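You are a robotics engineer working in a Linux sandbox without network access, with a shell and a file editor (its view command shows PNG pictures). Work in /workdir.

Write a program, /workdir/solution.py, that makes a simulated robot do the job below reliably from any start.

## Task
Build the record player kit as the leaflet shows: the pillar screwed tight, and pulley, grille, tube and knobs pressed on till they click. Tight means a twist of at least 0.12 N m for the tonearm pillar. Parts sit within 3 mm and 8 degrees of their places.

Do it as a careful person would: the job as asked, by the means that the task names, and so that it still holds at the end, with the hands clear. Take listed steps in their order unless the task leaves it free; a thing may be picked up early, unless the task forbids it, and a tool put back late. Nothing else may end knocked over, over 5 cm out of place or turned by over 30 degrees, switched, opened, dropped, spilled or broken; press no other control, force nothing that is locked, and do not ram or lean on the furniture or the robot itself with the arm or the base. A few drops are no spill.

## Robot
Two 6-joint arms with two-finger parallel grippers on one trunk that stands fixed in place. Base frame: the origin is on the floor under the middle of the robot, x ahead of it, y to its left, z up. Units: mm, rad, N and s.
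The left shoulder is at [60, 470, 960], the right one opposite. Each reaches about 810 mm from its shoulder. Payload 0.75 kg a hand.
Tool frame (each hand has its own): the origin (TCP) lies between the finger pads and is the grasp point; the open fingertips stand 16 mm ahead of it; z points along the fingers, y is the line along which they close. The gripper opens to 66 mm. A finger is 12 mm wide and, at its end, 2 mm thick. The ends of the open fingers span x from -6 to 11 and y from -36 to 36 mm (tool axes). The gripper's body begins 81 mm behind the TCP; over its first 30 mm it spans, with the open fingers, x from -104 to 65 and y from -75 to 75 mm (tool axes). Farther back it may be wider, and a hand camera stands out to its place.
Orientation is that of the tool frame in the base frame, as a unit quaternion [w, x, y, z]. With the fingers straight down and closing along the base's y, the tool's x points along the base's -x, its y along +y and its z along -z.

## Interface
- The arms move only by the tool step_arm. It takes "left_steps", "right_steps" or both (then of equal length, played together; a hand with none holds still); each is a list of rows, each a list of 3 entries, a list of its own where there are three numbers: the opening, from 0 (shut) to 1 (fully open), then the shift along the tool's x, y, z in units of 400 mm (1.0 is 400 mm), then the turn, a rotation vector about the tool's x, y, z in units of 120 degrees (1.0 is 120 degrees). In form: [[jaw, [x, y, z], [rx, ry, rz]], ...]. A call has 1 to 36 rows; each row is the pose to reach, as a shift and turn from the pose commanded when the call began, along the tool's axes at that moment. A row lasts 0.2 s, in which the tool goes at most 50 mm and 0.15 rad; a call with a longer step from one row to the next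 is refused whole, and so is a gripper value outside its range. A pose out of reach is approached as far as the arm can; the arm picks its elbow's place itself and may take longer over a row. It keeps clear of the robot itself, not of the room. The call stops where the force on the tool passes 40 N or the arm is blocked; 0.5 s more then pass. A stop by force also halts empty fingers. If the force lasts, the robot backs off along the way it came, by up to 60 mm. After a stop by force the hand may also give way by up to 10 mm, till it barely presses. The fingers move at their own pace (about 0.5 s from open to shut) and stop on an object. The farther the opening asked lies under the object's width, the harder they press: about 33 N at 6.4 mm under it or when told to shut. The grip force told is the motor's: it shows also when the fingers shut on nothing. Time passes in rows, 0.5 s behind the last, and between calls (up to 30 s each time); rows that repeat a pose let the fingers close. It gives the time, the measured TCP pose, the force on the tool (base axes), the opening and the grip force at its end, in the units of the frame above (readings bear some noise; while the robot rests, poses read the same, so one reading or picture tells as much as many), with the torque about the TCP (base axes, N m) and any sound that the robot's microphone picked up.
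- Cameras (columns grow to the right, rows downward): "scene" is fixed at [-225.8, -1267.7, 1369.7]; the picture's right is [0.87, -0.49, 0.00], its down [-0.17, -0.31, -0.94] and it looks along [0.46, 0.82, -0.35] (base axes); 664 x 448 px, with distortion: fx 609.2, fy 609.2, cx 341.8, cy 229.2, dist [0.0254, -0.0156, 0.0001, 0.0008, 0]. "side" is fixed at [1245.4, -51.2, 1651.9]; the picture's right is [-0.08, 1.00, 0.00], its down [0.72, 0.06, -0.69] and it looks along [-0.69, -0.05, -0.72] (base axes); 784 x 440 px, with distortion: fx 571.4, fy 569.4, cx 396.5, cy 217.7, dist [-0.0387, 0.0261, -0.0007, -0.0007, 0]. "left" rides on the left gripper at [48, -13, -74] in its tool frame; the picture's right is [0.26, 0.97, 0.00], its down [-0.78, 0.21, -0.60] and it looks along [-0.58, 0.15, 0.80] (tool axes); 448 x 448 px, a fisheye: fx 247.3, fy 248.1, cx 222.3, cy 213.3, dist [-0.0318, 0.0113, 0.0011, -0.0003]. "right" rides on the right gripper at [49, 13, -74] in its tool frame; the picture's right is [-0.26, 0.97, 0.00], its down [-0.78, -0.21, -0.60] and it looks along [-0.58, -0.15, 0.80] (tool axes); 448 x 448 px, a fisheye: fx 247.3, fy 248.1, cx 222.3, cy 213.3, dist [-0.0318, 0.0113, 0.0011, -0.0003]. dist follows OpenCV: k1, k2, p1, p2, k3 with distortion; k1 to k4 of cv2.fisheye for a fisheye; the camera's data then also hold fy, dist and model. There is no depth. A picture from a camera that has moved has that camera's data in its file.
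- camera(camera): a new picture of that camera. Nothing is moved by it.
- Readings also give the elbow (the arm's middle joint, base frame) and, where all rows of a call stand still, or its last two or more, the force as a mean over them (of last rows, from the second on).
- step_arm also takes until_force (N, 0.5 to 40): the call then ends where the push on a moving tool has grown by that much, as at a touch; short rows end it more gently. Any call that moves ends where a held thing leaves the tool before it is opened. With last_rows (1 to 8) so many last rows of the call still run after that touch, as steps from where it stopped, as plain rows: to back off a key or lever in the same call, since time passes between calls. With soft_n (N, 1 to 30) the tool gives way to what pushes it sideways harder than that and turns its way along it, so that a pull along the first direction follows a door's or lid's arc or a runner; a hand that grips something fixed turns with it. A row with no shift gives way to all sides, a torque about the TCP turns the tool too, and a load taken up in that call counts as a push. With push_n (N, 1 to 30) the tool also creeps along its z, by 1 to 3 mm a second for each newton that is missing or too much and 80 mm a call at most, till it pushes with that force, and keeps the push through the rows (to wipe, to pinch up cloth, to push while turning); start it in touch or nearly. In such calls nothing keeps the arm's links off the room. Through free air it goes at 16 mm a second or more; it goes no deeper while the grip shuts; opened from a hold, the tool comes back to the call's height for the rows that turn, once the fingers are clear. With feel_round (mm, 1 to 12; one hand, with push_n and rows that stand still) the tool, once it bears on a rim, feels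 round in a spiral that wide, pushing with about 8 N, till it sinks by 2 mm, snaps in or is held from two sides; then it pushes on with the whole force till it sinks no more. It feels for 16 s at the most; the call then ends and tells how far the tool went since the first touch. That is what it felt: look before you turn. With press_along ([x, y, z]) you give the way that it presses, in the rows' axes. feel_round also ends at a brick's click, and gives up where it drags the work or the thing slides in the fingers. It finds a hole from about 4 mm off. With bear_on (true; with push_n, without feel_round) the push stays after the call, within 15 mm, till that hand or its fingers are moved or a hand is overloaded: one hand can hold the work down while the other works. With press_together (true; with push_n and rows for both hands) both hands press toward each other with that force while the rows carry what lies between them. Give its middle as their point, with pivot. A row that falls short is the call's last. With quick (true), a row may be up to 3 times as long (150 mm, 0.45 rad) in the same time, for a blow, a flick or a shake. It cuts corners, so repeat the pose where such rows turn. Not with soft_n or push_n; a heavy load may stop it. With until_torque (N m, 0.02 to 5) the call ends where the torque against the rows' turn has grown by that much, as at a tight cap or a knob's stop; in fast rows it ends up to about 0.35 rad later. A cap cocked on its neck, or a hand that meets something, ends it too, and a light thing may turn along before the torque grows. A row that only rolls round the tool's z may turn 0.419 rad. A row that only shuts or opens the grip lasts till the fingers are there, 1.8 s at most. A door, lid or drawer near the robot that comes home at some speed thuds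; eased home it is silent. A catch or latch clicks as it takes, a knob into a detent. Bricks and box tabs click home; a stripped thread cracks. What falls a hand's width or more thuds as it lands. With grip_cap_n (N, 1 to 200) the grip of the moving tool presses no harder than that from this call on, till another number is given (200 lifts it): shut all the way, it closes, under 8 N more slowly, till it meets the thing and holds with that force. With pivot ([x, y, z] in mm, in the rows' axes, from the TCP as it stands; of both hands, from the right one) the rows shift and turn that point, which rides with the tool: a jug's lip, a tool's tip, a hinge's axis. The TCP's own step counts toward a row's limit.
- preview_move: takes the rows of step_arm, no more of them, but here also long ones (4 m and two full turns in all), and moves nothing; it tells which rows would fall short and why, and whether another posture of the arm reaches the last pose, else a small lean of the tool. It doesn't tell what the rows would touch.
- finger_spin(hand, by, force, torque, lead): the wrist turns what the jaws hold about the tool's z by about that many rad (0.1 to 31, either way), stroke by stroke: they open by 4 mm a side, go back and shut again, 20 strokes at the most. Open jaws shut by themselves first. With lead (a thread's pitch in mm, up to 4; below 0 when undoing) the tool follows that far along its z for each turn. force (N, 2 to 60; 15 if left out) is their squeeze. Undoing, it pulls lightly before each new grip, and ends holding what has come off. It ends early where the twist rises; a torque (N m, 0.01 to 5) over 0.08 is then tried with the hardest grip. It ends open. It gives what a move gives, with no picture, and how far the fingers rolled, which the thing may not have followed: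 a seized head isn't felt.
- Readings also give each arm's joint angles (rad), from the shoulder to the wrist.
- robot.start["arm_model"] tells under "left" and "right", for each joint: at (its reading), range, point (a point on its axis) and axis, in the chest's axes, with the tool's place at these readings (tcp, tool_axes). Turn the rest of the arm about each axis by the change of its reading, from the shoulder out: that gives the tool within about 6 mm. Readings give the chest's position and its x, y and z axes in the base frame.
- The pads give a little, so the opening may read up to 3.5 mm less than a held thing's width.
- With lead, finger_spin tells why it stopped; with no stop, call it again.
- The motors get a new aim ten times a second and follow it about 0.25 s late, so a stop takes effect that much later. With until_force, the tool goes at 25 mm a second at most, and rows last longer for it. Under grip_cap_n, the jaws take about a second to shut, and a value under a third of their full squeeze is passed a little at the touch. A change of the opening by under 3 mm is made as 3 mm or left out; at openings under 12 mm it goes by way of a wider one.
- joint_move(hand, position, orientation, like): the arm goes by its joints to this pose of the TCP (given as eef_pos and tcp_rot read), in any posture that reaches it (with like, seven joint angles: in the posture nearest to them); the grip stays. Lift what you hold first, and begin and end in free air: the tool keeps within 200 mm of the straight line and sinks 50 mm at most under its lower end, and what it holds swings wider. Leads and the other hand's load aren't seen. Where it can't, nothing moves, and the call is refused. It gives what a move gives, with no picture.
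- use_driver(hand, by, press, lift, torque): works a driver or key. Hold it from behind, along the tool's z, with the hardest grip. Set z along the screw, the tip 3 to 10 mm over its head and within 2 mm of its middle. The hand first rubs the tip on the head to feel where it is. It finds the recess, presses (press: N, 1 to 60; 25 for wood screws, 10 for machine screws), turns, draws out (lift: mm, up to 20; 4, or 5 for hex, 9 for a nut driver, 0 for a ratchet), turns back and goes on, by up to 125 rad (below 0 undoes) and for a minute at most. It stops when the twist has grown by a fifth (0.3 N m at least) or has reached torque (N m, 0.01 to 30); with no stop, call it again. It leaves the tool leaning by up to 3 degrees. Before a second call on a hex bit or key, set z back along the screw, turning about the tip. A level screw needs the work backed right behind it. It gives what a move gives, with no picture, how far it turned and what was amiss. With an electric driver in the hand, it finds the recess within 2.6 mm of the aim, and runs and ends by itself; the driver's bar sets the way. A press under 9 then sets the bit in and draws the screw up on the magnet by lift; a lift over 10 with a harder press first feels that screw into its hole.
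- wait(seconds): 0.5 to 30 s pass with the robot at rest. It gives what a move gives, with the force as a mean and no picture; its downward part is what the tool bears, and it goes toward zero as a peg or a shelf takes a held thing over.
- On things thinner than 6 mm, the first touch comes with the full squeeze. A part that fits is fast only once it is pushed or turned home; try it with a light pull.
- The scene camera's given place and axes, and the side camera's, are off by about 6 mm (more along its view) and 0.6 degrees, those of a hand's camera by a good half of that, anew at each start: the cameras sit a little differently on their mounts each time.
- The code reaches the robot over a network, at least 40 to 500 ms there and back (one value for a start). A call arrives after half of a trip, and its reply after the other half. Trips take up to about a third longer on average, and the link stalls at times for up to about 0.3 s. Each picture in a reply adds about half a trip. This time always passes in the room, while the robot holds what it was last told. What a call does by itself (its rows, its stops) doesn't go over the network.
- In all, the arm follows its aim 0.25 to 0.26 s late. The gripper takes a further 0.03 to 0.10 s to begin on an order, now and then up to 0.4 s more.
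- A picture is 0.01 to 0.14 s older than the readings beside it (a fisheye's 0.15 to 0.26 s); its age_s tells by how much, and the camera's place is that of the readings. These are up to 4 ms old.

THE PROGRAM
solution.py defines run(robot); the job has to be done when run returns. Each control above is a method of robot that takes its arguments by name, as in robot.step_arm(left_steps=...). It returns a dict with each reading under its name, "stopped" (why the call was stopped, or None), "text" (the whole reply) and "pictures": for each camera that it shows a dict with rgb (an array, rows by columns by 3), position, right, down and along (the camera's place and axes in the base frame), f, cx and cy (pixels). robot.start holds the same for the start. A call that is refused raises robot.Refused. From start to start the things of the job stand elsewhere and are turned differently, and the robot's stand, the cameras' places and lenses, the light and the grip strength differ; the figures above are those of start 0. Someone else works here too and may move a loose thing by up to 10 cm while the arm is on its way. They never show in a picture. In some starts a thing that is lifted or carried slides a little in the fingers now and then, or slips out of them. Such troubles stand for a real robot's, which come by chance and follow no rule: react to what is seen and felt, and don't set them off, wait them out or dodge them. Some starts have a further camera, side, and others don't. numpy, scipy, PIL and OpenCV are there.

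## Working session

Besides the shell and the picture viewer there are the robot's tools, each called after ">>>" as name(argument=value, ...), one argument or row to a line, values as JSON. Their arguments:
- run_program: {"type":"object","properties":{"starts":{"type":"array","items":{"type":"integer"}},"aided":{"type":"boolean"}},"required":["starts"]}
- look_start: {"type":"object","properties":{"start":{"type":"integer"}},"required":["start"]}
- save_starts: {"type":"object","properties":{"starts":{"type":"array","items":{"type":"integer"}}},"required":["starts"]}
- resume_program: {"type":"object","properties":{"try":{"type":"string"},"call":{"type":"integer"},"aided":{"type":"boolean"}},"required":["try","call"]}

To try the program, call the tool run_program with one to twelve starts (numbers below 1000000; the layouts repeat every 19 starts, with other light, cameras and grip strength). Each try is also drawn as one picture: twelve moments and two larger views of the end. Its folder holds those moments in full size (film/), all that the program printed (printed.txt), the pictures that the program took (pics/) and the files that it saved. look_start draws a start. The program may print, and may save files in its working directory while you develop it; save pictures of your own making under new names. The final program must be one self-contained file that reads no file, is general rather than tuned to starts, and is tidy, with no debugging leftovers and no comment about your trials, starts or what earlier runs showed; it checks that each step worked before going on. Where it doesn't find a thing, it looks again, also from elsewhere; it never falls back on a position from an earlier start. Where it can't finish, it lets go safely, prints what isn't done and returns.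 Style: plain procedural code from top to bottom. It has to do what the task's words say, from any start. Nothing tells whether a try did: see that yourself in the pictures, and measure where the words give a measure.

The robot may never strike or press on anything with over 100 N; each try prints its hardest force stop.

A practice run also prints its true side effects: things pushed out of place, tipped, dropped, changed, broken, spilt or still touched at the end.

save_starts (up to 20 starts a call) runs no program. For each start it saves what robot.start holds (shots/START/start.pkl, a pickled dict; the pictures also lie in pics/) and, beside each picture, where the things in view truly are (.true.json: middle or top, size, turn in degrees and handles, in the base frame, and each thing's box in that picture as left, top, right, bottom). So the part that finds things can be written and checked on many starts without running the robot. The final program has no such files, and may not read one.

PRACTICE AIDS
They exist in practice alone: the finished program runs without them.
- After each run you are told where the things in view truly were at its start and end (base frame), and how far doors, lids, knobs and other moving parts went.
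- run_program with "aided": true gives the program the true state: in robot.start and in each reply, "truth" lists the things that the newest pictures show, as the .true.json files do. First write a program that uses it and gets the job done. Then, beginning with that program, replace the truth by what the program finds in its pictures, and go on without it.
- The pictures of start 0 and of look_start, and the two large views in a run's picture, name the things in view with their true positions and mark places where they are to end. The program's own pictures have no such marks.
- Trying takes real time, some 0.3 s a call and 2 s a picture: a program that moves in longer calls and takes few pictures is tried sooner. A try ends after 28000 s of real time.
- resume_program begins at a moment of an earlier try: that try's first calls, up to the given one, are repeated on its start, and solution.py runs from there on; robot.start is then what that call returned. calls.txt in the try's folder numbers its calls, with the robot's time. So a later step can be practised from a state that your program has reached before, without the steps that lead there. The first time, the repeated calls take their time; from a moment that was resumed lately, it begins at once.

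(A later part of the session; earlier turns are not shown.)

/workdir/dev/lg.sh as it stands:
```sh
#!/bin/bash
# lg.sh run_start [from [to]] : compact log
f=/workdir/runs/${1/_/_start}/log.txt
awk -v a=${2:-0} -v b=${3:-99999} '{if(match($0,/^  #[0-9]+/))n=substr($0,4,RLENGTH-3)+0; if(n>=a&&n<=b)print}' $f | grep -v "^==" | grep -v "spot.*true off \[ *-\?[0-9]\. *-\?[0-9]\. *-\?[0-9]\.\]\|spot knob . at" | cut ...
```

```bash
cd /workdir; grep -l "until_torque\|finger_spin(" runs/*/solution.py | tr '\n' ' '; f=$(grep -l "until_torque" runs/*/solution.py | tail -1); grep -n "def screw_tight" -A26 $f | cut -c1-150; tail -n 14 $(dirname $f)/log.txt | cut -c1-250; grep "^==" runs/039_start5709/log.txt | grep pillar | head -5
```

```text
runs/020_start0/solution.py runs/021_start0/solution.py runs/022_start0/solution.py runs/023_start0/solution.py == pillar: call 711, clock 1083, cpu 95, real 1452
== pillar: call 720, clock 1094, cpu 96, real 1462
== pillar: call 837, clock 1252, cpu 97, real 1788
== pillar: call 838, clock 1253, cpu 97, real 1789
== pillar: call 847, clock 1267, cpu 98, real 1801dirname: missing operand
Try 'dirname --help' for more information.
tail: cannot open '/log.txt' for reading: No such file or directory
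```

```bash
cd /workdir; grep -n "finger_spin(" -B9 -A8 runs/023_start0/solution.py | cut -d- -f2- | cut -c1-150; grep -h -i "roll" runs/02[0-3]_start0/log.txt runs/02[0-3]_start0/printed.txt 2>/dev/null | cut -c1-260 | head -12
```

```text
    costs = np.array([awkwardness(cell, hand, tools, np.array([width]), (name,)) + joints_for(cell[hand], tools)[:, 1] for hand in HANDS])
    side, best = np.unravel_index(costs.argmin(), costs.shape)
    hand, arm = HANDS[side], cell[HANDS[side]]
    tool = approach(cell, hand, tools[best])
    if tool is None:
        return
    arm["jaw"] = width + SPARE
    reach_in(cell, hand, tool)
    for _ in range(4):
1620:        note_readings(cell, cell["robot"].finger_spin(hand=hand, by=31, force=15, torque=0.2, lead=1))
        print(to_twist(inverse(tool) @ arm["tool"]) * [57, 57, 57, 1, 1, 1], arm["width"], cell["reply"][hand + "_torque"], cell["reply"]["clock"])
        if cell["reply"]["stopped"]:
            break
    cell["fast"][name] = "torque asked" in str(cell["reply"]["stopped"])
    jump(cell, hand, arm["joints"])
    let_go(cell, hand)


  #622 fingers rolled: 0.087 | strokes: 2 | stopped: the twist at the wrist rose to the torque asked for
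  #674 fingers rolled: 4.206 | strokes: 6 | stopped: the arm has no room for the strokes
  #699 fingers rolled: 5.323 | strokes: 9
  #700 fingers rolled: 2.461 | strokes: 4
  #701 fingers rolled: 0.785 | strokes: 3 | stopped: the twist at the wrist rose to the torque asked for
```

```bash
cd /workdir; dev/lg.sh 039_1918 0 640 | cut -c1-520; echo; dev/lg.sh 039_5704 240 480 | cut -c1-620
```

```text
#130 candidates motor [0.16]; #143 examine motor 0.22; 
#143 candidates bush [0.27]; #155 examine bush 0.24; 
#155 candidates hub [0.2, 0.18]; #169 examine hub 0.14 ends 0.11 0.06; #181 examine hub 0.14 ends 0.10 0.06; #181 spot hub at [584 -438 768] t135 off [-135 725 9] t0; 
#181 candidates grille [0.22, 0.2, 0.17]; #194 examine grille 0.31; #194 spot grille at [450 282 775] t21 off [140 -715 -22] t0; 
#194 candidates pillar [0.23, 0.21, 0.2]; #207 examine pillar 0.34 ends 0.20 0.03; 
#207 slide left [502.9 -37.8] -> [344 -37.8] (goal [344 -32]); 
Setback: the fingers missed the plinth; 
#223 locate_plinth [504.7 -38.7] yaw 175.4; 
#223 slide left [504.7 -38.7] -> [344 -38.7] (goal [344 -32]); 
Setback: the fingers missed the plinth; 
#238 locate_plinth [507.8 -39.5] yaw 175.2; 
#238 slide left [507.8 -39.5] -> [344 -39.5] (goal [344 -32]); 
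Setback: the fingers missed the plinth; 
#253 locate_plinth [511 -39.9] yaw 174.9; 
#253 slide left [511 -39.9] -> [455.3 -39.9] (goal [344 -32]); 
Setback: the fingers missed the plinth; 
#270 locate_plinth [511.7 -39.1] yaw 174.7; 
#270 slide left [511.7 -39.1] -> [455.8 -39.1] (goal [344 -32]); 
Setback: the fingers missed the plinth; 
#287 locate_plinth [511.3 -39.3] yaw 174.8; 
#287 pick motor left w30/30 pitch 8 lean 8 cost 4.3 at [487 164 767] t1 off [1 5 -1] t0; 
Setback: the motor is not where it was; 
#292 locate_plinth [511.3 -39 ] yaw 175.1; 
#301 candidates motor [0.18]; #313 examine motor 0.17; 
#313 pick motor left w30/30 pitch 8 lean 7 cost 4.3 at [487 164 767] t1 off [1 5 -1] t0; #324 grasp seen 0.14 miss [0.2 -0.3 0.5] width 28.6; #325 put stop [264 -88] lean 8; #328 held 0.26 moved [-1 -0.4 0.2] w 28.6 tilt 2/1; 
#339 pick motor right w30/30 pitch 45 lean 45 cost 1.8 at [264 -88 760] t0 off [4 0 42] t1; #350 grasp seen 0.32 miss [-1.1 -0.3 0.3] width 28.6; #351 put seat lean 45; #355 held 0.33 moved [-0.2 0.8 0.1] w 28.6 tilt 0/1; #360 held 0.26 moved [0 0.1 0.6] w 28.6 tilt 0/1; entry [-0.1 0.3 -5.4] [-3.2, -4.4, 1.9]; left [0.8 1.4 5.3] [-5.1, -4.5, 8.3]; 
#386 inspect motor 0.38 at [-105.2 -36.4 0.7] err [0.3 -0.2 1.1] TRUE [-105.8 -35.5 1 ] tilt 0; 
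#386 pick bush left w28/28 pitch 45 lean 47 cost 2.3 at [692 159 760] t2 off [1 7 -1] t0; #397 grasp seen 0.14 miss [0.4 -1.5 -0.3] width 26.9; #398 put seat lean 45; #402 held 0.06 moved [0.1 0.4 1.5] w 26.9 tilt 0/3; #406 held 0.08 moved [0.1 -0.5 0.8] w 26.9 tilt 1/2; entry [0.5 -0.4 -3.1] [-9.0, 7.9, 4.6]; #418 the left went: [-0.6, -0.2, -6.7]: SANK; felt [0.2 -1.3 -9.2] [-4.0, 3.2, -1.6]; left [1.2 -2.3 8.4] [-10.5, 8.9, 7.1]; 
#434 inspect bush 0.24 at [-55 0.4 5 ] err [0.4 9.5 3.5] TRUE [-55.2 1.2 7 ] tilt 4; pressed 28 [-25.6 -9.1 -16.9] [2.5, 1.6, 17.9]; 
#462 inspect bush 0.41 at [-52.7 0.1 4.1] err [2.3 8.6 6.1] TRUE [-54.2 1.2 6 ] tilt 10; pressed 28 [-16.8 -17.7 -16.1] [8.7, 6.9, 18.3]; 
#491 inspect bush 0.41 at [-54.2 0.6 3.6] err [1 8.1 9.9] TRUE [-54.2 1.2 5 ] tilt 8; pressed 28 [-22.7 -9 -15.2] [9.2, 9.3, 16.2]; 
#520 inspect bush 0.44 at [-54.1 -0.2 3 ] err [0.9 7.5 9.4] TRUE [-54.2 1.2 5 ] tilt 8; #536 row 2 (right hand): the force on the tool passed its limit at 40 N (the readings are from after the stop); pressed 32 [-18.8 -7.8 -13.9] [6.6, 6.3, 3.4]; 
#550 inspect bush 0.53 at [-54.2 -0.7 2.1] err [1.1 6.6 8.1] TRUE [-54.2 1.2 4 ] tilt 8; pressed 28 [-15.7 -16 -14.2] [7.1, 5.7, 17.4]; 
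#578 inspect bush 0.55 at [-54.1 -0 2.7] err [0.9 7.2 7.9] TRUE [-54.2 1.2 4 ] tilt 7; 
#578 pick bush right w28/28 pitch 23 lean 27 cost 0.9 at [565 -44 783] t8 off [3 5 1] t7; #589 grasp seen 0.58 miss [-1 0.3 0.2] width 26.9; #590 put seat lean 23; #593 held 0.34 moved [-1.4 1.4 2.1] w 26.5 tilt 2/4; #594 row 4 (right hand): the force on the tool passed its limit at 40 N (the readings are from after the stop); #598 held 0.38 moved [-5.3 0 0.3] w 26.5 tilt 4/3; entry [-3.3 -4.4 -9.6] [7.5, 6.1, -9.1]; left [-1 -2.4 8.4] [1.5, 1.6, 0.9]; 
#616 inspect bush 0.39 at [-55.6 -0.5 5.8] err [0.8 10.3 1.4] TRUE [-55.7 -0.7 7 ] tilt 2; #633 row 2 (right hand): the force on the tool passed its limit at 47 N (the readings are from after the stop); pressed 32 [-20.7 -19 -17.8] [6.0, 4.8, 3.8]; 


#256 inspect motor 0.34 at [-104.9 -35.7 0.6] err [0.4 -0.3 0.2] TRUE [-105.7 -35.2 1 ] tilt 0; 
#256 pick bush left w16/16 pitch 128 lean 51 cost 8.9 at [438 509 754] t178 off [4 -3 -1] t180; #266 grasp seen 0.24 miss [0.1 -0.8 0.9] width 14.7; #267 row 6 (left hand): the held thing left the tool; 
Setback: the bush is not held as it should be; 
#272 locate_plinth [343.5 -25.9] yaw -169.5; 
#281 pick bush left w16/16 pitch 128 lean 52 cost 10.9 at [440 509 754] t180 off [3 -3 -1] t180; #291 grasp seen 0.51 miss [-0.4 0.5 1 ] width 14.6; #292 put stop [276 182] lean 57; #295 held 0.31 moved [0.5 0.1 0.1] w 14.6 tilt 72/72; 
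#305 pick bush left w28/28 pitch 52 lean 23 cost 1.3 at [280 184 752] t71 off [5 -1 42] t72; #317 grasp seen 0.63 miss [1 2.4 1.6] width 26.6; #318 put seat lean 52; #321 held 0.40 moved [0.3 -2.7 0.7] w 26.6 tilt 1/1; #325 held 0.46 moved [0.3 -0.1 0.1] w 26.6 tilt 0/1; entry [0.2 -0 -3.3] [-7.3, 6.9, 5.5]; #338 the left went: [-1.4, 0.6, -4.5]; felt [-0.8 0.1 -7.2] [0.5, -1.3, -1.9]; left [-0.7 -0.4 10.7] [-7.7, 9.6, 9.7]; 
#354 inspect bush 0.44 at [-54.8 -0 7.2] err [0.2 11.7 1.3] TRUE [-54.7 0.5 9 ] tilt 3; pressed 40 [3 -1.5 -6.4] [-4.3, -5.6, 32.1]; 
#385 inspect bush 0.61 at [-55 0.6 -0.3] err [0.6 4.2 3.8] TRUE [-55.6 1.7 1 ] tilt 6; rock [1.5 1.8 -3.3] [-18.9, -4.6, 30.4]; #404 row 2 (right hand): the force on the tool passed its limit at 40 N (the readings are from after the stop); rock [0.4 1.5 -3.6] [-4.2, -6.3, -1.4]; rock [-0.3 4.7 -3.7] [-1.4, -14.7, 21.8]; rock [-1 4.3 -3.8] [10.9, -8.0, 18.9]; rock [-11.8 6.7 -3.9] [13.1, 3.4, 18.3]; rock [-16.1 2.8 -4.5] [7.0, 7.5, 17.4]; rock [-15.5 2.5 -3.9] [-3.0, 9.3, 22.2]; rock [-13.8 -3.9 -4.2] [-10.1, 7.9, 25.0]; pressed 40 [-13.8 -3.9 -4.2] [-10.1, 7.9, 25.0]; 
#424 inspect bush 0.53 at [-53.9 -0.8 -4.9] err [1.4 -0.4 3.3] TRUE [-54.7 0.5 -3 ] tilt 0; rock [1.4 1.4 1.3] [-8.5, 7.3, 35.0]; rock [0.8 1.7 1.4] [-8.4, -8.2, 34.1]; #447 row 2 (right hand): the force on the tool passed its limit at 42 N (the readings are from after the stop); rock [0.3 1.5 1.2] [-1.6, -1.5, 2.7]; rock [-0 0.6 1.5] [15.7, -3.5, 23.8]; rock [-13.2 3.2 0.9] [14.6, 4.4, 24.3]; rock [-15.9 1.1 0.3] [14.6, 16.9, 20.6]; rock [-18 -1.6 -0.2] [2.5, 17.4, 23.6]; rock [-17.9 -1.3 -0.1] [-8.5, 11.3, 22.6]; pressed 44 [-17.9 -1.3 -0.1] [-8.5, 11.3, 22.6]; 
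#465 inspect bush 0.47 at [-54.4 -0.4 -4.9] err [0.7 -0.4 1 ] TRUE [-54.7 0.5 -3 ] tilt 0; 
#465 pick pulley right w14/14 pitch 15 lean 16 cost 0.5 at [569 -152 747] t1 off [-5 -4 -0] t0; #476 grasp seen 0.57 miss [0.2 0.4 1.2] width 12.8; #477 put seat lean 15; #480 held 0.13 moved [-0.1 -0.3 0.2] w 12.8 tilt 0/1; 
```

```bash
cd /workdir; wc -l src/*.py; cat src/10_arm.py src/25_kit.py
```

```text
   306 src/10_arm.py
   139 src/20_shapes.py
   134 src/25_kit.py
   229 src/30_vision.py
    90 src/40_calibration.py
   214 src/45_finding.py
   191 src/50_moving.py
   195 src/60_planning.py
   425 src/70_handling.py
   177 src/90_run.py
  2100 total
"""Builds the record player kit in the order of its leaflet.

The hand cameras are calibrated on the plinth, the parts are found by fitting their outlines, and the
plinth is slid into reach. Each part is then picked up, stood upright or handed over where that is
needed, put in its place and checked. Units are mm, rad and N; poses are 4 x 4 matrices.
"""
import itertools
from collections import Counter

import cv2
import numpy as np
from scipy.linalg import block_diag
from scipy.spatial.transform import Rotation

HANDS = ("left", "right")
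OTHER = {"left": "right", "right": "left"}
UP = np.array([0.0, 0.0, 1.0])


class Setback(Exception):
    """A step did not work out."""


# ---------------------------------------------------------------- poses

def make_pose(rotation=None, place=(0.0, 0.0, 0.0)):
    """One pose or an array of them, from rotation matrices and places."""
    rotation = np.eye(3) if rotation is None else np.asarray(rotation)
    place = np.asarray(place, float)
    pose = np.zeros(np.broadcast_shapes(rotation.shape[:-2], place.shape[:-1]) + (4, 4))
    pose[..., :3, :3] = rotation
    pose[..., :3, 3] = place
    pose[..., 3, 3] = 1.0
    return pose


def shift(x, y, z):
    return make_pose(None, np.stack(np.broadcast_arrays(x, y, z), -1))


def offset(pose, vector):
    """The pose shifted along the base's axes."""
    return make_pose(None, vector) @ pose


def turn(axis, angle):
    """Rotation about "x", "y" or "z", for one angle or an array of them."""
    angle = np.asarray(angle, float)
    i, j = {"x": (1, 2), "y": (2, 0), "z": (0, 1)}[axis]
    pose = np.tile(np.eye(4), angle.shape + (1, 1))
    pose[..., i, i] = pose[..., j, j] = np.cos(angle)
    pose[..., j, i] = np.sin(angle)
    pose[..., i, j] = -np.sin(angle)
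    return pose


def from_twist(twist):
    """The pose given by a rotation vector and a shift."""
    return make_pose(cv2.Rodrigues(np.array(twist[:3], float))[0], twist[3:6])


def to_twist(pose):
    return np.concatenate([Rotation.from_matrix(pose[..., :3, :3]).as_rotvec(), pose[..., :3, 3]], -1)


def inverse(pose):
    back = np.swapaxes(pose[..., :3, :3], -1, -2)
    return make_pose(back, -(back @ pose[..., :3, 3:])[..., 0])


def transform(pose, points):
    """Points (n, 3) under one pose or an array of them, or one point under one pose."""
    points = np.asarray(points)
    if points.ndim == 1:
        return pose[..., :3, :3] @ points + pose[..., :3, 3]
    return points @ np.swapaxes(pose[..., :3, :3], -1, -2) + pose[..., None, :3, 3]


def dot(a, b):
    return np.einsum("...i,...i->...", a, b)


def length(vector):
    return np.sqrt(dot(vector, vector))


def unit(vector):
    return vector / (length(vector)[..., None] + 1e-9)


def heading(vector):
    return np.arctan2(vector[..., 1], vector[..., 0])


def tool_pose(place, bearing=0.0, lean=0.0, spin=0.0, roll=0.0):
    """Fingers down, then leaning toward the bearing and spun about their own axis."""
    return (make_pose(None, place) @ turn("z", bearing) @ turn("y", np.pi - np.asarray(lean))
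            @ turn("x", roll) @ turn("z", spin))


# ---------------------------------------------------------------- arm model

UPPER_ARM, ELBOW_CROOK, FOREARM, HAND = np.hypot(300, 60), np.arctan2(60, 300), 300.0, 199.6
JOINT_LOW = np.array([-2.0, -0.9, 0.33, -2.3, 0.3, -2.8])
JOINT_HIGH = np.array([2.0, 1.205, 2.7, 2.3, 2.1, 2.8])
JOINT_FRICTION = np.array([4.0, 13.0, 9.0, 2.5, 3.0, 5.0]) / 1000    # rad by which a joint trails its aim
JOINT_SAG = np.array([0.0, 2.8, 3.3, 13.0, 13.0, 60.0]) / 1000        # rad per N m of the arm's own weight
JOINT_STIFFNESS = np.array([43.0, 265.0, 227.0, 78.0, 37.0, 10.4])    # N m per rad
PINCH = np.array([2.5, 0.0, 10.0])                                    # the middle of the fingertips in the tool's frame
FINGERTIP = np.array([3.4, 0.0, 15.9])                                # and their very end


def arm_frames(joints):
    """The frames of the six joints and of the tool, seen from the shoulder."""
    q = np.moveaxis(np.asarray(joints), -1, 0)
    links = (turn("z", q[0]), turn("y", q[1]), shift(60, 0, 300) @ turn("y", q[2]),
             shift(0, 0, FOREARM) @ turn("z", q[3]), turn("y", q[4]), turn("z", q[5]), shift(0, 0, HAND))
    return list(itertools.accumulate(links, np.matmul))


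def solve_joints(pose):
    """The joints that give a tool pose seen from the shoulder; a straight arm where it is too far."""
    wrist = pose[..., :3, 3] - HAND * pose[..., :3, 2]
    bend = np.arccos(np.clip((dot(wrist, wrist) - UPPER_ARM ** 2 - FOREARM ** 2) / (2 * UPPER_ARM * FOREARM), -1, 1))
    rise = (np.arctan2(length(wrist[..., :2]), wrist[..., 2])
            - np.arctan2(FOREARM * np.sin(bend), UPPER_ARM + FOREARM * np.cos(bend)))
    rest = turn("y", -rise - bend) @ turn("z", -heading(wrist)) @ pose
    return np.stack([heading(wrist), rise - ELBOW_CROOK, bend + ELBOW_CROOK, heading(rest[..., :3, 2]),
                     np.arccos(np.clip(rest[..., 2, 2], -1, 1)), np.arctan2(rest[..., 2, 1], -rest[..., 2, 0])], -1)


def tool_at(arm, joints):
    """Where the tool truly is at these joint readings."""
    return arm["base"] @ arm_frames(joints + arm["offsets"])[-1]


def joints_for(arm, pose):
    """The joint readings at which the tool truly has this pose."""
    return solve_joints(inverse(arm["base"]) @ pose) - arm["offsets"]


def within_limits(joints):
    """Whether the joints are in range, with the hand's housing clear of the forearm."""
    folded = (joints[..., 4] > 1.7) & (np.abs(joints[..., 5]) > 2.2)
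    return np.all((joints > JOINT_LOW) & (joints < JOINT_HIGH), -1) & ~folded


def jacobian(joints, point=(0.0, 0.0, 0.0), frame=6):
    """How each joint moves a point that is fixed in one of the arm's frames (3 x 6, mm per rad)."""
    frames = np.array(arm_frames(joints))
    axes = frames[np.arange(6), :3, [2, 1, 1, 2, 1, 2]]
    moves = np.cross(axes, transform(frames[frame], point) - frames[:6, :3, 3])
    return moves.T * (np.arange(6) <= frame)


def sag(arm, joints):
    """How far the joints must be aimed past their readings to bear the arm's weight and to give its push."""
    weights = ((7.8, (36, 0, 180), 1), (7.4, (0, 0, 150), 2), (8.8, (-5, 0, 80), 5))
    own = sum(weight * jacobian(joints, point, frame)[2] for weight, point, frame in weights)
    return (own * JOINT_SAG + arm["push"] @ jacobian(joints + arm["offsets"], PINCH) / JOINT_STIFFNESS) / 1000


# ---------------------------------------------------------------- motion

JAW_OPEN = 66.0


def read_pose(reply, hand):
    w, x, y, z = reply[hand + "_tcp_rot"]
    return make_pose(Rotation.from_quat([x, y, z, w]).as_matrix(), reply[hand + "_eef_pos"])


def camera_pose(picture):
    axes = np.array([picture["right"], picture["down"], picture["along"]]).T
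    return make_pose(Rotation.from_matrix(axes).as_matrix(), picture["position"])


def new_arm(robot, hand):
    """What is known of an arm before it is calibrated."""
    start = robot.start
    shoulder = make_pose(None, np.round(np.add(start["chest position"], start["arm_model"][hand]["point"][1])))
    picture = start["pictures"].get(hand) or robot.camera(camera=hand)["pictures"][hand]
    mount = inverse(read_pose(start, hand)) @ camera_pose(picture)
    return {"hand": hand, "shoulder": shoulder, "given_mount": mount, "base": shoulder, "mount": mount,
            "offsets": np.zeros(6), "errors": np.zeros(17), "jaw": JAW_OPEN, "push": np.zeros(3),
            "way": np.zeros(6), "gain": 0.003, "held": None, "parked": True}


def note_readings(cell, reply):
    cell["reply"] = reply
    cell["clicks"] += any(sound in str(reply.get("heard")) for sound in ("snap", "click"))
    for hand in HANDS:
        arm = cell[hand]
        arm["read"] = read_pose(reply, hand)
        arm["joints"] = solve_joints(inverse(arm["shoulder"]) @ arm["read"])
        arm["tool"] = tool_at(arm, arm["joints"])
        arm["width"] = reply[hand + "_gripper_width"]
        arm["load"], arm["twist"] = reply[hand + "_ft_force"][2], reply[hand + "_torque"][2]


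def jump(cell, hand, joints):
    """Go to these joints by an absolute move, after which the arm's aim is known exactly."""
    arm = cell[hand]
    aim = joints + sag(arm, joints)
    pose = arm["shoulder"] @ arm_frames(aim)[-1]
    x, y, z, w = Rotation.from_matrix(pose[:3, :3]).as_quat().tolist()
    mirror = np.array([-1, 1, 1, -1, 1, -1]) if hand == "left" else 1
    reply = cell["robot"].joint_move(hand=hand, position=pose[:3, 3].tolist(), orientation=[w, x, y, z],
                                     like=np.insert(aim * mirror, 2, 0.0).tolist())
    arm["aim"], arm["way"], arm["astray"] = aim, np.sign(joints - arm["joints"]), False
    note_readings(cell, reply)


def short_steps(start, aims):
    """The aims, with more between them where a step is longer than a row may be."""
    steps, ahead = [start], list(aims)[::-1]
    while ahead:
        move = to_twist(inverse(arm_frames(steps[-1])[-1]) @ arm_frames(ahead[-1])[-1])
        if length(move[:3]) < (0.146 if np.abs(np.delete(move, 2)).max() > 1e-9 else 0.41) and length(move[3:]) < 49:
            steps.append(ahead.pop())
        else:
            ahead.append((steps[-1] + ahead[-1]) / 2)
    return np.array(steps[1:])


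def play(cell, hand, aims, **options):
    """Aim an arm's joints row by row. Tells whether all rows ran in full; if not, the robot has moved the aim itself."""
    arm = cell[hand]
    steps = short_steps(arm["aim"], np.clip(aims, JOINT_LOW - 0.2, JOINT_HIGH + [0.2, 0.01, 0.2, 0.2, 0.08, 0.2]))
    for chunk in np.array_split(steps, -(-len(steps) // 36)):
        moves = to_twist(inverse(arm_frames(arm["aim"])[-1]) @ arm_frames(chunk)[-1])
        rows = [[float(np.clip(arm["jaw"] / JAW_OPEN, 0, 1)), (move[3:] / 400).tolist(), (move[:3] / np.radians(120)).tolist()]
                for move in moves.round(8)]
        note_readings(cell, cell["robot"].step_arm(**{hand + "_steps": rows}, **options))
        cut_short = bool(cell["reply"]["stopped"]) or "out of reach" in cell["reply"]["text"]
        arm["aim"], arm["astray"] = arm["joints"] if cut_short else chunk[-1], arm["astray"] or cut_short
        check_hold(cell, hand)
        if cut_short:
            return False
    return True


def check_hold(cell, hand):
    """Make sure that the fingers still stand as far apart as the part in them is wide."""
    arm = cell[hand]
    if arm["held"]:
        cell["last seen"][arm["held"]] = arm["tool"][:3, 3]
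        if not -4.5 < arm["width"] - arm["grip"] < 3 or "left the tool" in str(cell["reply"]["stopped"]):
            raise Setback(f"the {arm['held']} is not held as it should be")


def aims_along(arm, path, afresh=False):
    """The aims that lead the joints along a path in spite of their sag and friction. Unless they start afresh,
    they keep whatever lead the aim has on the joints beyond these two."""
    aims, last = [], arm["joints"]
    lead = 0 if afresh else arm["aim"] - last - sag(arm, last) - JOINT_FRICTION * arm["way"]
    for joints in path:
        arm["way"] = np.clip(arm["way"] + (joints - last) / 0.0004, -1, 1)
        aims.append(joints + lead + sag(arm, joints) + JOINT_FRICTION * arm["way"])
        last = joints
    return aims


def paced(path, pace):
    """Rows along a finely given path of joints, up to pace mm long, that start and end gently."""
    poses = arm_frames(path)[-1]
    moves = to_twist(inverse(poses[:-1]) @ poses[1:])
    clock = np.r_[0, np.cumsum(np.maximum(length(moves[:, :3]) / 0.135, length(moves[:, 3:]) / pace) + 1e-9)]
    rows = np.arange(1, int(clock[-1]) + 4)
    speeds = np.minimum(np.minimum(rows / 2, (rows[::-1] / 3) ** 2), 1)
    return np.transpose([np.interp(np.cumsum(speeds) / speeds.sum() * clock[-1], clock, joint) for joint in path.T])


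def straight_path(arm, goal, count=21):
    """Joints along the straight way from where the tool is to a goal."""
    twist = to_twist(inverse(arm["tool"]) @ goal)
    return joints_for(arm, np.array([arm["tool"] @ from_twist(twist * share) for share in np.linspace(0, 1, count)]))


def glide(cell, hand, goal, pace=20, afresh=False):
    """Lead the tool straight to a pose. Tells whether nothing stopped it."""
    arm = cell[hand]
    return play(cell, hand, aims_along(arm, paced(straight_path(arm, goal), pace), afresh))


def steer(cell, hand, goal, point, axis, pace, force):
    """Edge a point of the tool along an axis to its goal, a step at a time, while the wrist keeps it in line.
    It gives up where the tool bears down with some force or falls behind. Gives how far the point still has to go."""
    arm, ease, across = cell[hand], np.array([0, 0, 0.02, 1, 1, 0]), np.eye(3) - np.outer(axis, axis)
    miss = transform(goal, point) - transform(arm["tool"], point)
    due, free_loads = miss @ axis, [max(arm["load"], 2)]
    while 0.6 < miss @ axis < due + 12 - 10 * axis[2] and arm["load"] < np.median(free_loads) + force:
        before, stride = miss @ axis, np.clip(miss @ axis, 1.5, pace)
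        moves = across @ jacobian(arm["joints"] + arm["offsets"], point)
        sideways = 0.45 * ease * (np.linalg.solve(moves * ease @ moves.T + 200 * np.eye(3), across @ miss) @ moves)
        onward = joints_for(arm, offset(arm["tool"], stride * axis)) - arm["joints"]
        due -= stride if play(cell, hand, [arm["aim"] + onward + np.clip(sideways, -0.01, 0.01)]) else np.inf
        miss = transform(goal, point) - transform(arm["tool"], point)
        if before - miss @ axis > 0.6 * stride:
            free_loads.append(arm["load"])
    return miss @ axis


def park_joints(arm):
    side = np.sign(arm["shoulder"][1, 3])
    return joints_for(arm, tool_pose([350, 520 * side, 1000], 0.17 * side))


# ---------------------------------------------------------------- the kit

TABLE, TRAY_HEIGHT, PLINTH_HEIGHT = 740.0, 6.0, 40.0
TRAYS = ("left tray", "right tray")
FLIP, ALONG_Y, ACROSS = turn("x", np.pi), turn("x", -np.pi / 2), turn("z", np.pi / 2)
HOLES = {"motor": (13.4, -105, -36), "bush": (9.4, -55, 0), "pillar": (4.3, 55, 62),
         "speaker": (13.5, 112, 72), "tube": (7.4, 112, 5)}    # radius and place in the plinth's top
POST, REST_SLOT, KNOB_SHAFTS = shift(-92, -17.3, 0), shift(55, -28, 0), (shift(117, -40, 0), shift(117, -84, 0))
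LEAFLET_PAGE = turn("y", -1.045) @ shift(153, 0, 0)


def tray(rings, *others):
    """A tray with its holders. A ring is given by its place, radius and height."""
    return join(block(GREY, 150, 125, -TRAY_HEIGHT, 0, corner=12), *others,
                *[rod(GREY, radius, 0, height, shift(x, y, 0)) for x, y, radius, height in rings],
                *[bore(GREY, radius - 4, x, y, height) for x, y, radius, height in rings])


def ring(finish, radius, inner, height, bevel):
    return join(rod(finish, radius, 0, height, bevel=bevel), bore(finish, inner, 0, 0, height), bore(finish, inner, 0, 0, 0, FLIP))


SHAPES = {
    "plinth": join(
        plain(block(SKY, 150, 110, 8 - PLINTH_HEIGHT, 0, corner=16)), patch(SKY, 149, 109, 15.5, HERE),
        mark(SKY, 7.4, 5.4, 0, REST_SLOT, -1), *[bore(SKY, *hole, 0) for hole in HOLES.values()],
        plain(rod(METAL, 6, 0, 12, POST)), plain(rod(METAL, 2.5, 12, 24, POST)),
        *[plain(rod(METAL, radius, 0, top, shaft)) for shaft in KNOB_SHAFTS for radius, top in ((6.6, 3), (3, 14))]),
    "left tray": tray([(-110, 85, 13, 19), (-110, 0, 8.7, 21), (-110, -85, 17, 21)], plain(rod(GREY, 20, 0, 14, shift(50, 0, 0)))),
    "right tray": tray([(114, 30, 8.2, 13), (114, -30, 11, 11), (114, -93, 17.4, 15)],
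                       *[block(GREY, 11, 2, 0, 16, shift(39, y, 0)) for y in (-39, -21)],
                       *[plain(block(GREY, 8, 2, 0, 13, shift(39, y, 0))) for y in (21, 39)],
                       *[plain(block(GREY, 5, 2.5, 0, 18, shift(-41, y, 0))) for y in (87, 103)],
                       plain(rod(GREY, 10, 0, 10, shift(52, 95, 0)))),
    "leaflet": join(plain(block(PAPER, 160, 214, -80, 0, LEAFLET_PAGE)), patch(PAPER, 153, 211, 0, LEAFLET_PAGE)),
    "robot": join(block(DARK, 170, 600, 750, 835)),
    "hand": join(block(DARK, 40, 50, -75, -25), block(DARK, 45, 95, -122, -55), rod(DARK, 65, -260, -100),
                 block(DARK, 112, 46, -160, -60, shift(-25, 0, 0))),
    "motor": join(rod(BLUE, 15, 0, 9, bevel=1), rod(METAL, 11.9, -19.6, 0), rod(METAL, 1.8, 9, 21.4)),
    "bush": join(ring(BRASS, 14, 4.7, 9, 0.6), rod(BRASS, 7.9, -18, 0), bore(BRASS, 4.7, 0, 0, 18, FLIP)),
    "idler": ring(RED, 15, 3.2, 11, 1),
    "pulley": ring(BRASS, 7, 2.6, 14, 1),
    "hub": join(rod(CREAM, 25, 0, 16, bevel=0.5), rod(METAL, 3.4, -20, 0), rod(METAL, 3.4, 16, 38), rod(METAL, 2, 38, 40)),
    "platter": join(rod(DARK, 84.5, 0, 10), bore(DARK, 15.6, 36, 0, 10), bore(DARK, 15.6, -36, 0, 10), bore(DARK, 4.8, 0, 0, 10)),
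    "adapter": ring(YELLOW, 19, 4.1, 11, 1.6),
    "rest": join(block(DARK, 9, 7, 0, 47), block(DARK, 6, 4, -14, 0),
                 *[block(DARK, 2.2, 7, 47, 56, shift(x, 0, 0)) for x in (-6.8, 6.8)]),
    "pillar": join(rod(METAL, 11.5, 0, 43, bevel=1), rod(METAL, 2.5, -11.5, 0), rod(METAL, 2, 43, 58)),
    "tonearm": join(
        rod(DARK, 11, -8, 8), bore(DARK, 3.5, 0, 0, 8), rod(METAL, 3.8, -121, -11, ALONG_Y),
        rod(DARK, 7, 15, 18, ALONG_Y), rod(METAL, 3.7, 11, 44, ALONG_Y),
        block(DARK, 10.6, 14.5, -3, 3, shift(0, -135.5, 0), 3), mark(DARK, 6.5, 9.3, 0, shift(0, -136, 3), -1)),
    "counterweight": ring(STEEL, 12, 4.5, 18, 1.5),
    "cartridge": join(block(RED, 9, 11.8, 0, 10), block(RED, 6, 9, -11, 0), plain(rod(METAL, 0.6, -14, -11))),
    "tube": join(rod(DARK, 11, 0, 12), rod(DARK, 5.9, -10, 0), rod(METAL, 6.5, 12, 38), rod(GLASS, 10, 12, 55)),
    "speaker": join(rod(DARK, 21, 0, 9, bevel=1.2), rod(METAL, 12, -14, 0)),
    "grille": join(rod(CREAM, 25, 0, 14, bevel=0.5), bore(CREAM, 22, 0, 0, 0, FLIP)),
    "knob": join(rod(ORANGE, 11, 0, 16), bore(ORANGE, 4, 0, 0, 0, FLIP)),
}


def part(parent, seat, depth, grips, tilts, spins=None, click=False, reversible=False):
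    """A part slides down its own z by depth into its seat on its parent. A grip is a frame whose y the
    fingers close along, and a width. On a level floor the part rests at one of its tilts and, unless it
    is round, at one of its spins. These angles are degrees."""
    grips = [(shift(0, 0, frame) if np.isscalar(frame) else frame, width) for frame, width in grips]
    return {"parent": parent, "seat": seat, "depth": depth, "grips": grips, "tilts": np.radians(tilts),
            "spins": np.radians(spins or [0]), "round": spins is None, "click": click, "reversible": reversible}


def in_hole(name):
    return shift(*HOLES[name][1:], 0)


KIT = {    # in the order of the leaflet
    "motor": part("plinth", in_hole("motor"), 20, [(4.5, 30), (-9, 24)], (0, 81)),
    "bush": part("plinth", in_hole("bush"), 18, [(4.5, 28), (-9, 16)], (0, 71, 180)),
    "pulley": part("motor", shift(0, 0, 10), 11.5, [(7, 14)], (0, 90), click=True),
    "idler": part("plinth", POST @ shift(0, 0, 12), 12, [(5.5, 30)], (0, 90), reversible=True),
    "hub": part("bush", shift(0, 0, 9), 20, [(8, 50), (28, 7), (-11, 7)], (0, 44, 90, 134)),
    "platter": part("hub", shift(0, 0, 16), 24, [(shift(0, 0, 5) @ ACROSS, 43)], (0,), (0, 36, 72, 108, 144)),
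    "adapter": part("platter", shift(0, 0, 10), 14, [(5.5, 38)], (0, 90), reversible=True),
    "rest": part("plinth", REST_SLOT, 14, [(34, 14), (shift(0, 0, 40) @ ACROSS, 18)], (0, 90), (0, 90)),
    "pillar": part("plinth", in_hole("pillar"), 11.5, [(33, 23), (22, 23)], (0, 90)),
    "tonearm": part("pillar", shift(0, 0, 51), 15, [(turn("z", angle), 22) for angle in np.radians([90, -90, 60, -60, 120, -120])]
                    + [(shift(0, -35, 0) @ turn("z", angle), 8) for angle in np.radians([90, -90])], (0,), (0,)),
    "counterweight": part("tonearm", ALONG_Y @ shift(0, 0, 18), 26, [(9, 24)], (0, 90), reversible=True),
    "cartridge": part("tonearm", shift(0, -136, 3), 11, [(shift(0, 0, 5) @ ACROSS, 18), (5, 24)], (0, 74, 180), (0, 90)),
    "tube": part("plinth", in_hole("tube"), 10, [(7, 22), (28, 20)], (0, 91), click=True),
    "speaker": part("plinth", in_hole("speaker"), 14, [(4.5, 42), (-7, 24)], (0, 57, 180)),
    "grille": part("speaker", shift(0, 0, 1), 8, [(7, 50)], (0, 90, 180), click=True),
    "knob 1": part("plinth", KNOB_SHAFTS[0] @ shift(0, 0, 3), 11, [(8, 22)], (0, 90, 180), click=True),
    "knob 2": part("plinth", KNOB_SHAFTS[1] @ shift(0, 0, 3), 11, [(8, 22)], (0, 90, 180), click=True),
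}
SEARCH_ORDER = ("platter", "adapter", "idler", "motor", "bush", "knob 1", "knob 2", "cartridge", "hub", "grille",
                "tonearm", "rest", "pulley", "speaker", "tube", "pillar", "counterweight")    # the most distinct first


# ---------------------------------------------------------------- the gripper

FINGER = np.array([    # sections of a finger: z, least and most x, inner and outer y from the pad
    [15.9, -1.7, 8.5, 0.0, 2.5],
    [0.0, -6.3, 11.5, 0.0, 9.5],
    [-38.0, -20.0, 19.0, 4.0, 28.0],
    [-53.0, -26.0, 27.0, 6.0, 33.0],
    [-75.0, -25.0, 25.0, 0.0, 40.0]])


def finger_sections(heights, width):
    """The corners of both fingers at these tool heights: finger, height, corner, xyz."""
    low, high, inner, outer = (np.interp(-heights, -FINGER[:, 0], column) for column in FINGER.T[1:])
    corners = np.array([(x, y + width / 2, heights) for x, y in ((low, inner), (high, inner), (high, outer), (low, outer))])
    return corners.transpose(2, 0, 1) * np.array([[1, 1, 1], [1, -1, 1]])[:, None, None]


def hand_points(width):
    """Points all over the hand, the denser the nearer they are to the fingertips."""
    corners = finger_sections(np.array([15.9, 11, 5, -2, -10, -19, -29, -40, -53, -65]), width)
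    rail = itertools.product((-25, 25), range(-75, 76, 15), (-75, -102))
    housing = [(x, y, z) for y in range(-26, 27, 13)
               for x, z in ((-45, -98), (-64, -98), (-82, -98), (-100, -98), (-109, -110), (-117, -122), (46, -72), (66, -72), (66, -95))]
    wrist = itertools.product((-35, 35), (-35, 35), (-150, -230))
    return np.vstack([corners.reshape(-1, 3), (corners + np.roll(corners, 1, 2)).reshape(-1, 3) / 2, [*rail, *housing, *wrist]])


def fingertip_shape():
    """The outline that the tips of the open fingers show to their own camera."""
    lines = np.array([[(-1.7, 33, 15.9), (-8, 34.5, -5), (-1, 0, 0)], [(-1.7, 33, 15.9), (8, 33, 15.9), (0, 0, 1)],
                      [(8.4, 35, 15.9), (12.3, 45, -5), (0, 1, 0)]])
    edges = [records(EDGE, HERE, np.linspace(start, end, 10)[1:-1], unit(end - start), out, -UP, UP, True, DARK)
             for start, end, out in np.vstack([lines, lines * [1, -1, 1]])]
    return {"solids": NO_SOLIDS, "edges": np.concatenate(edges)}
```

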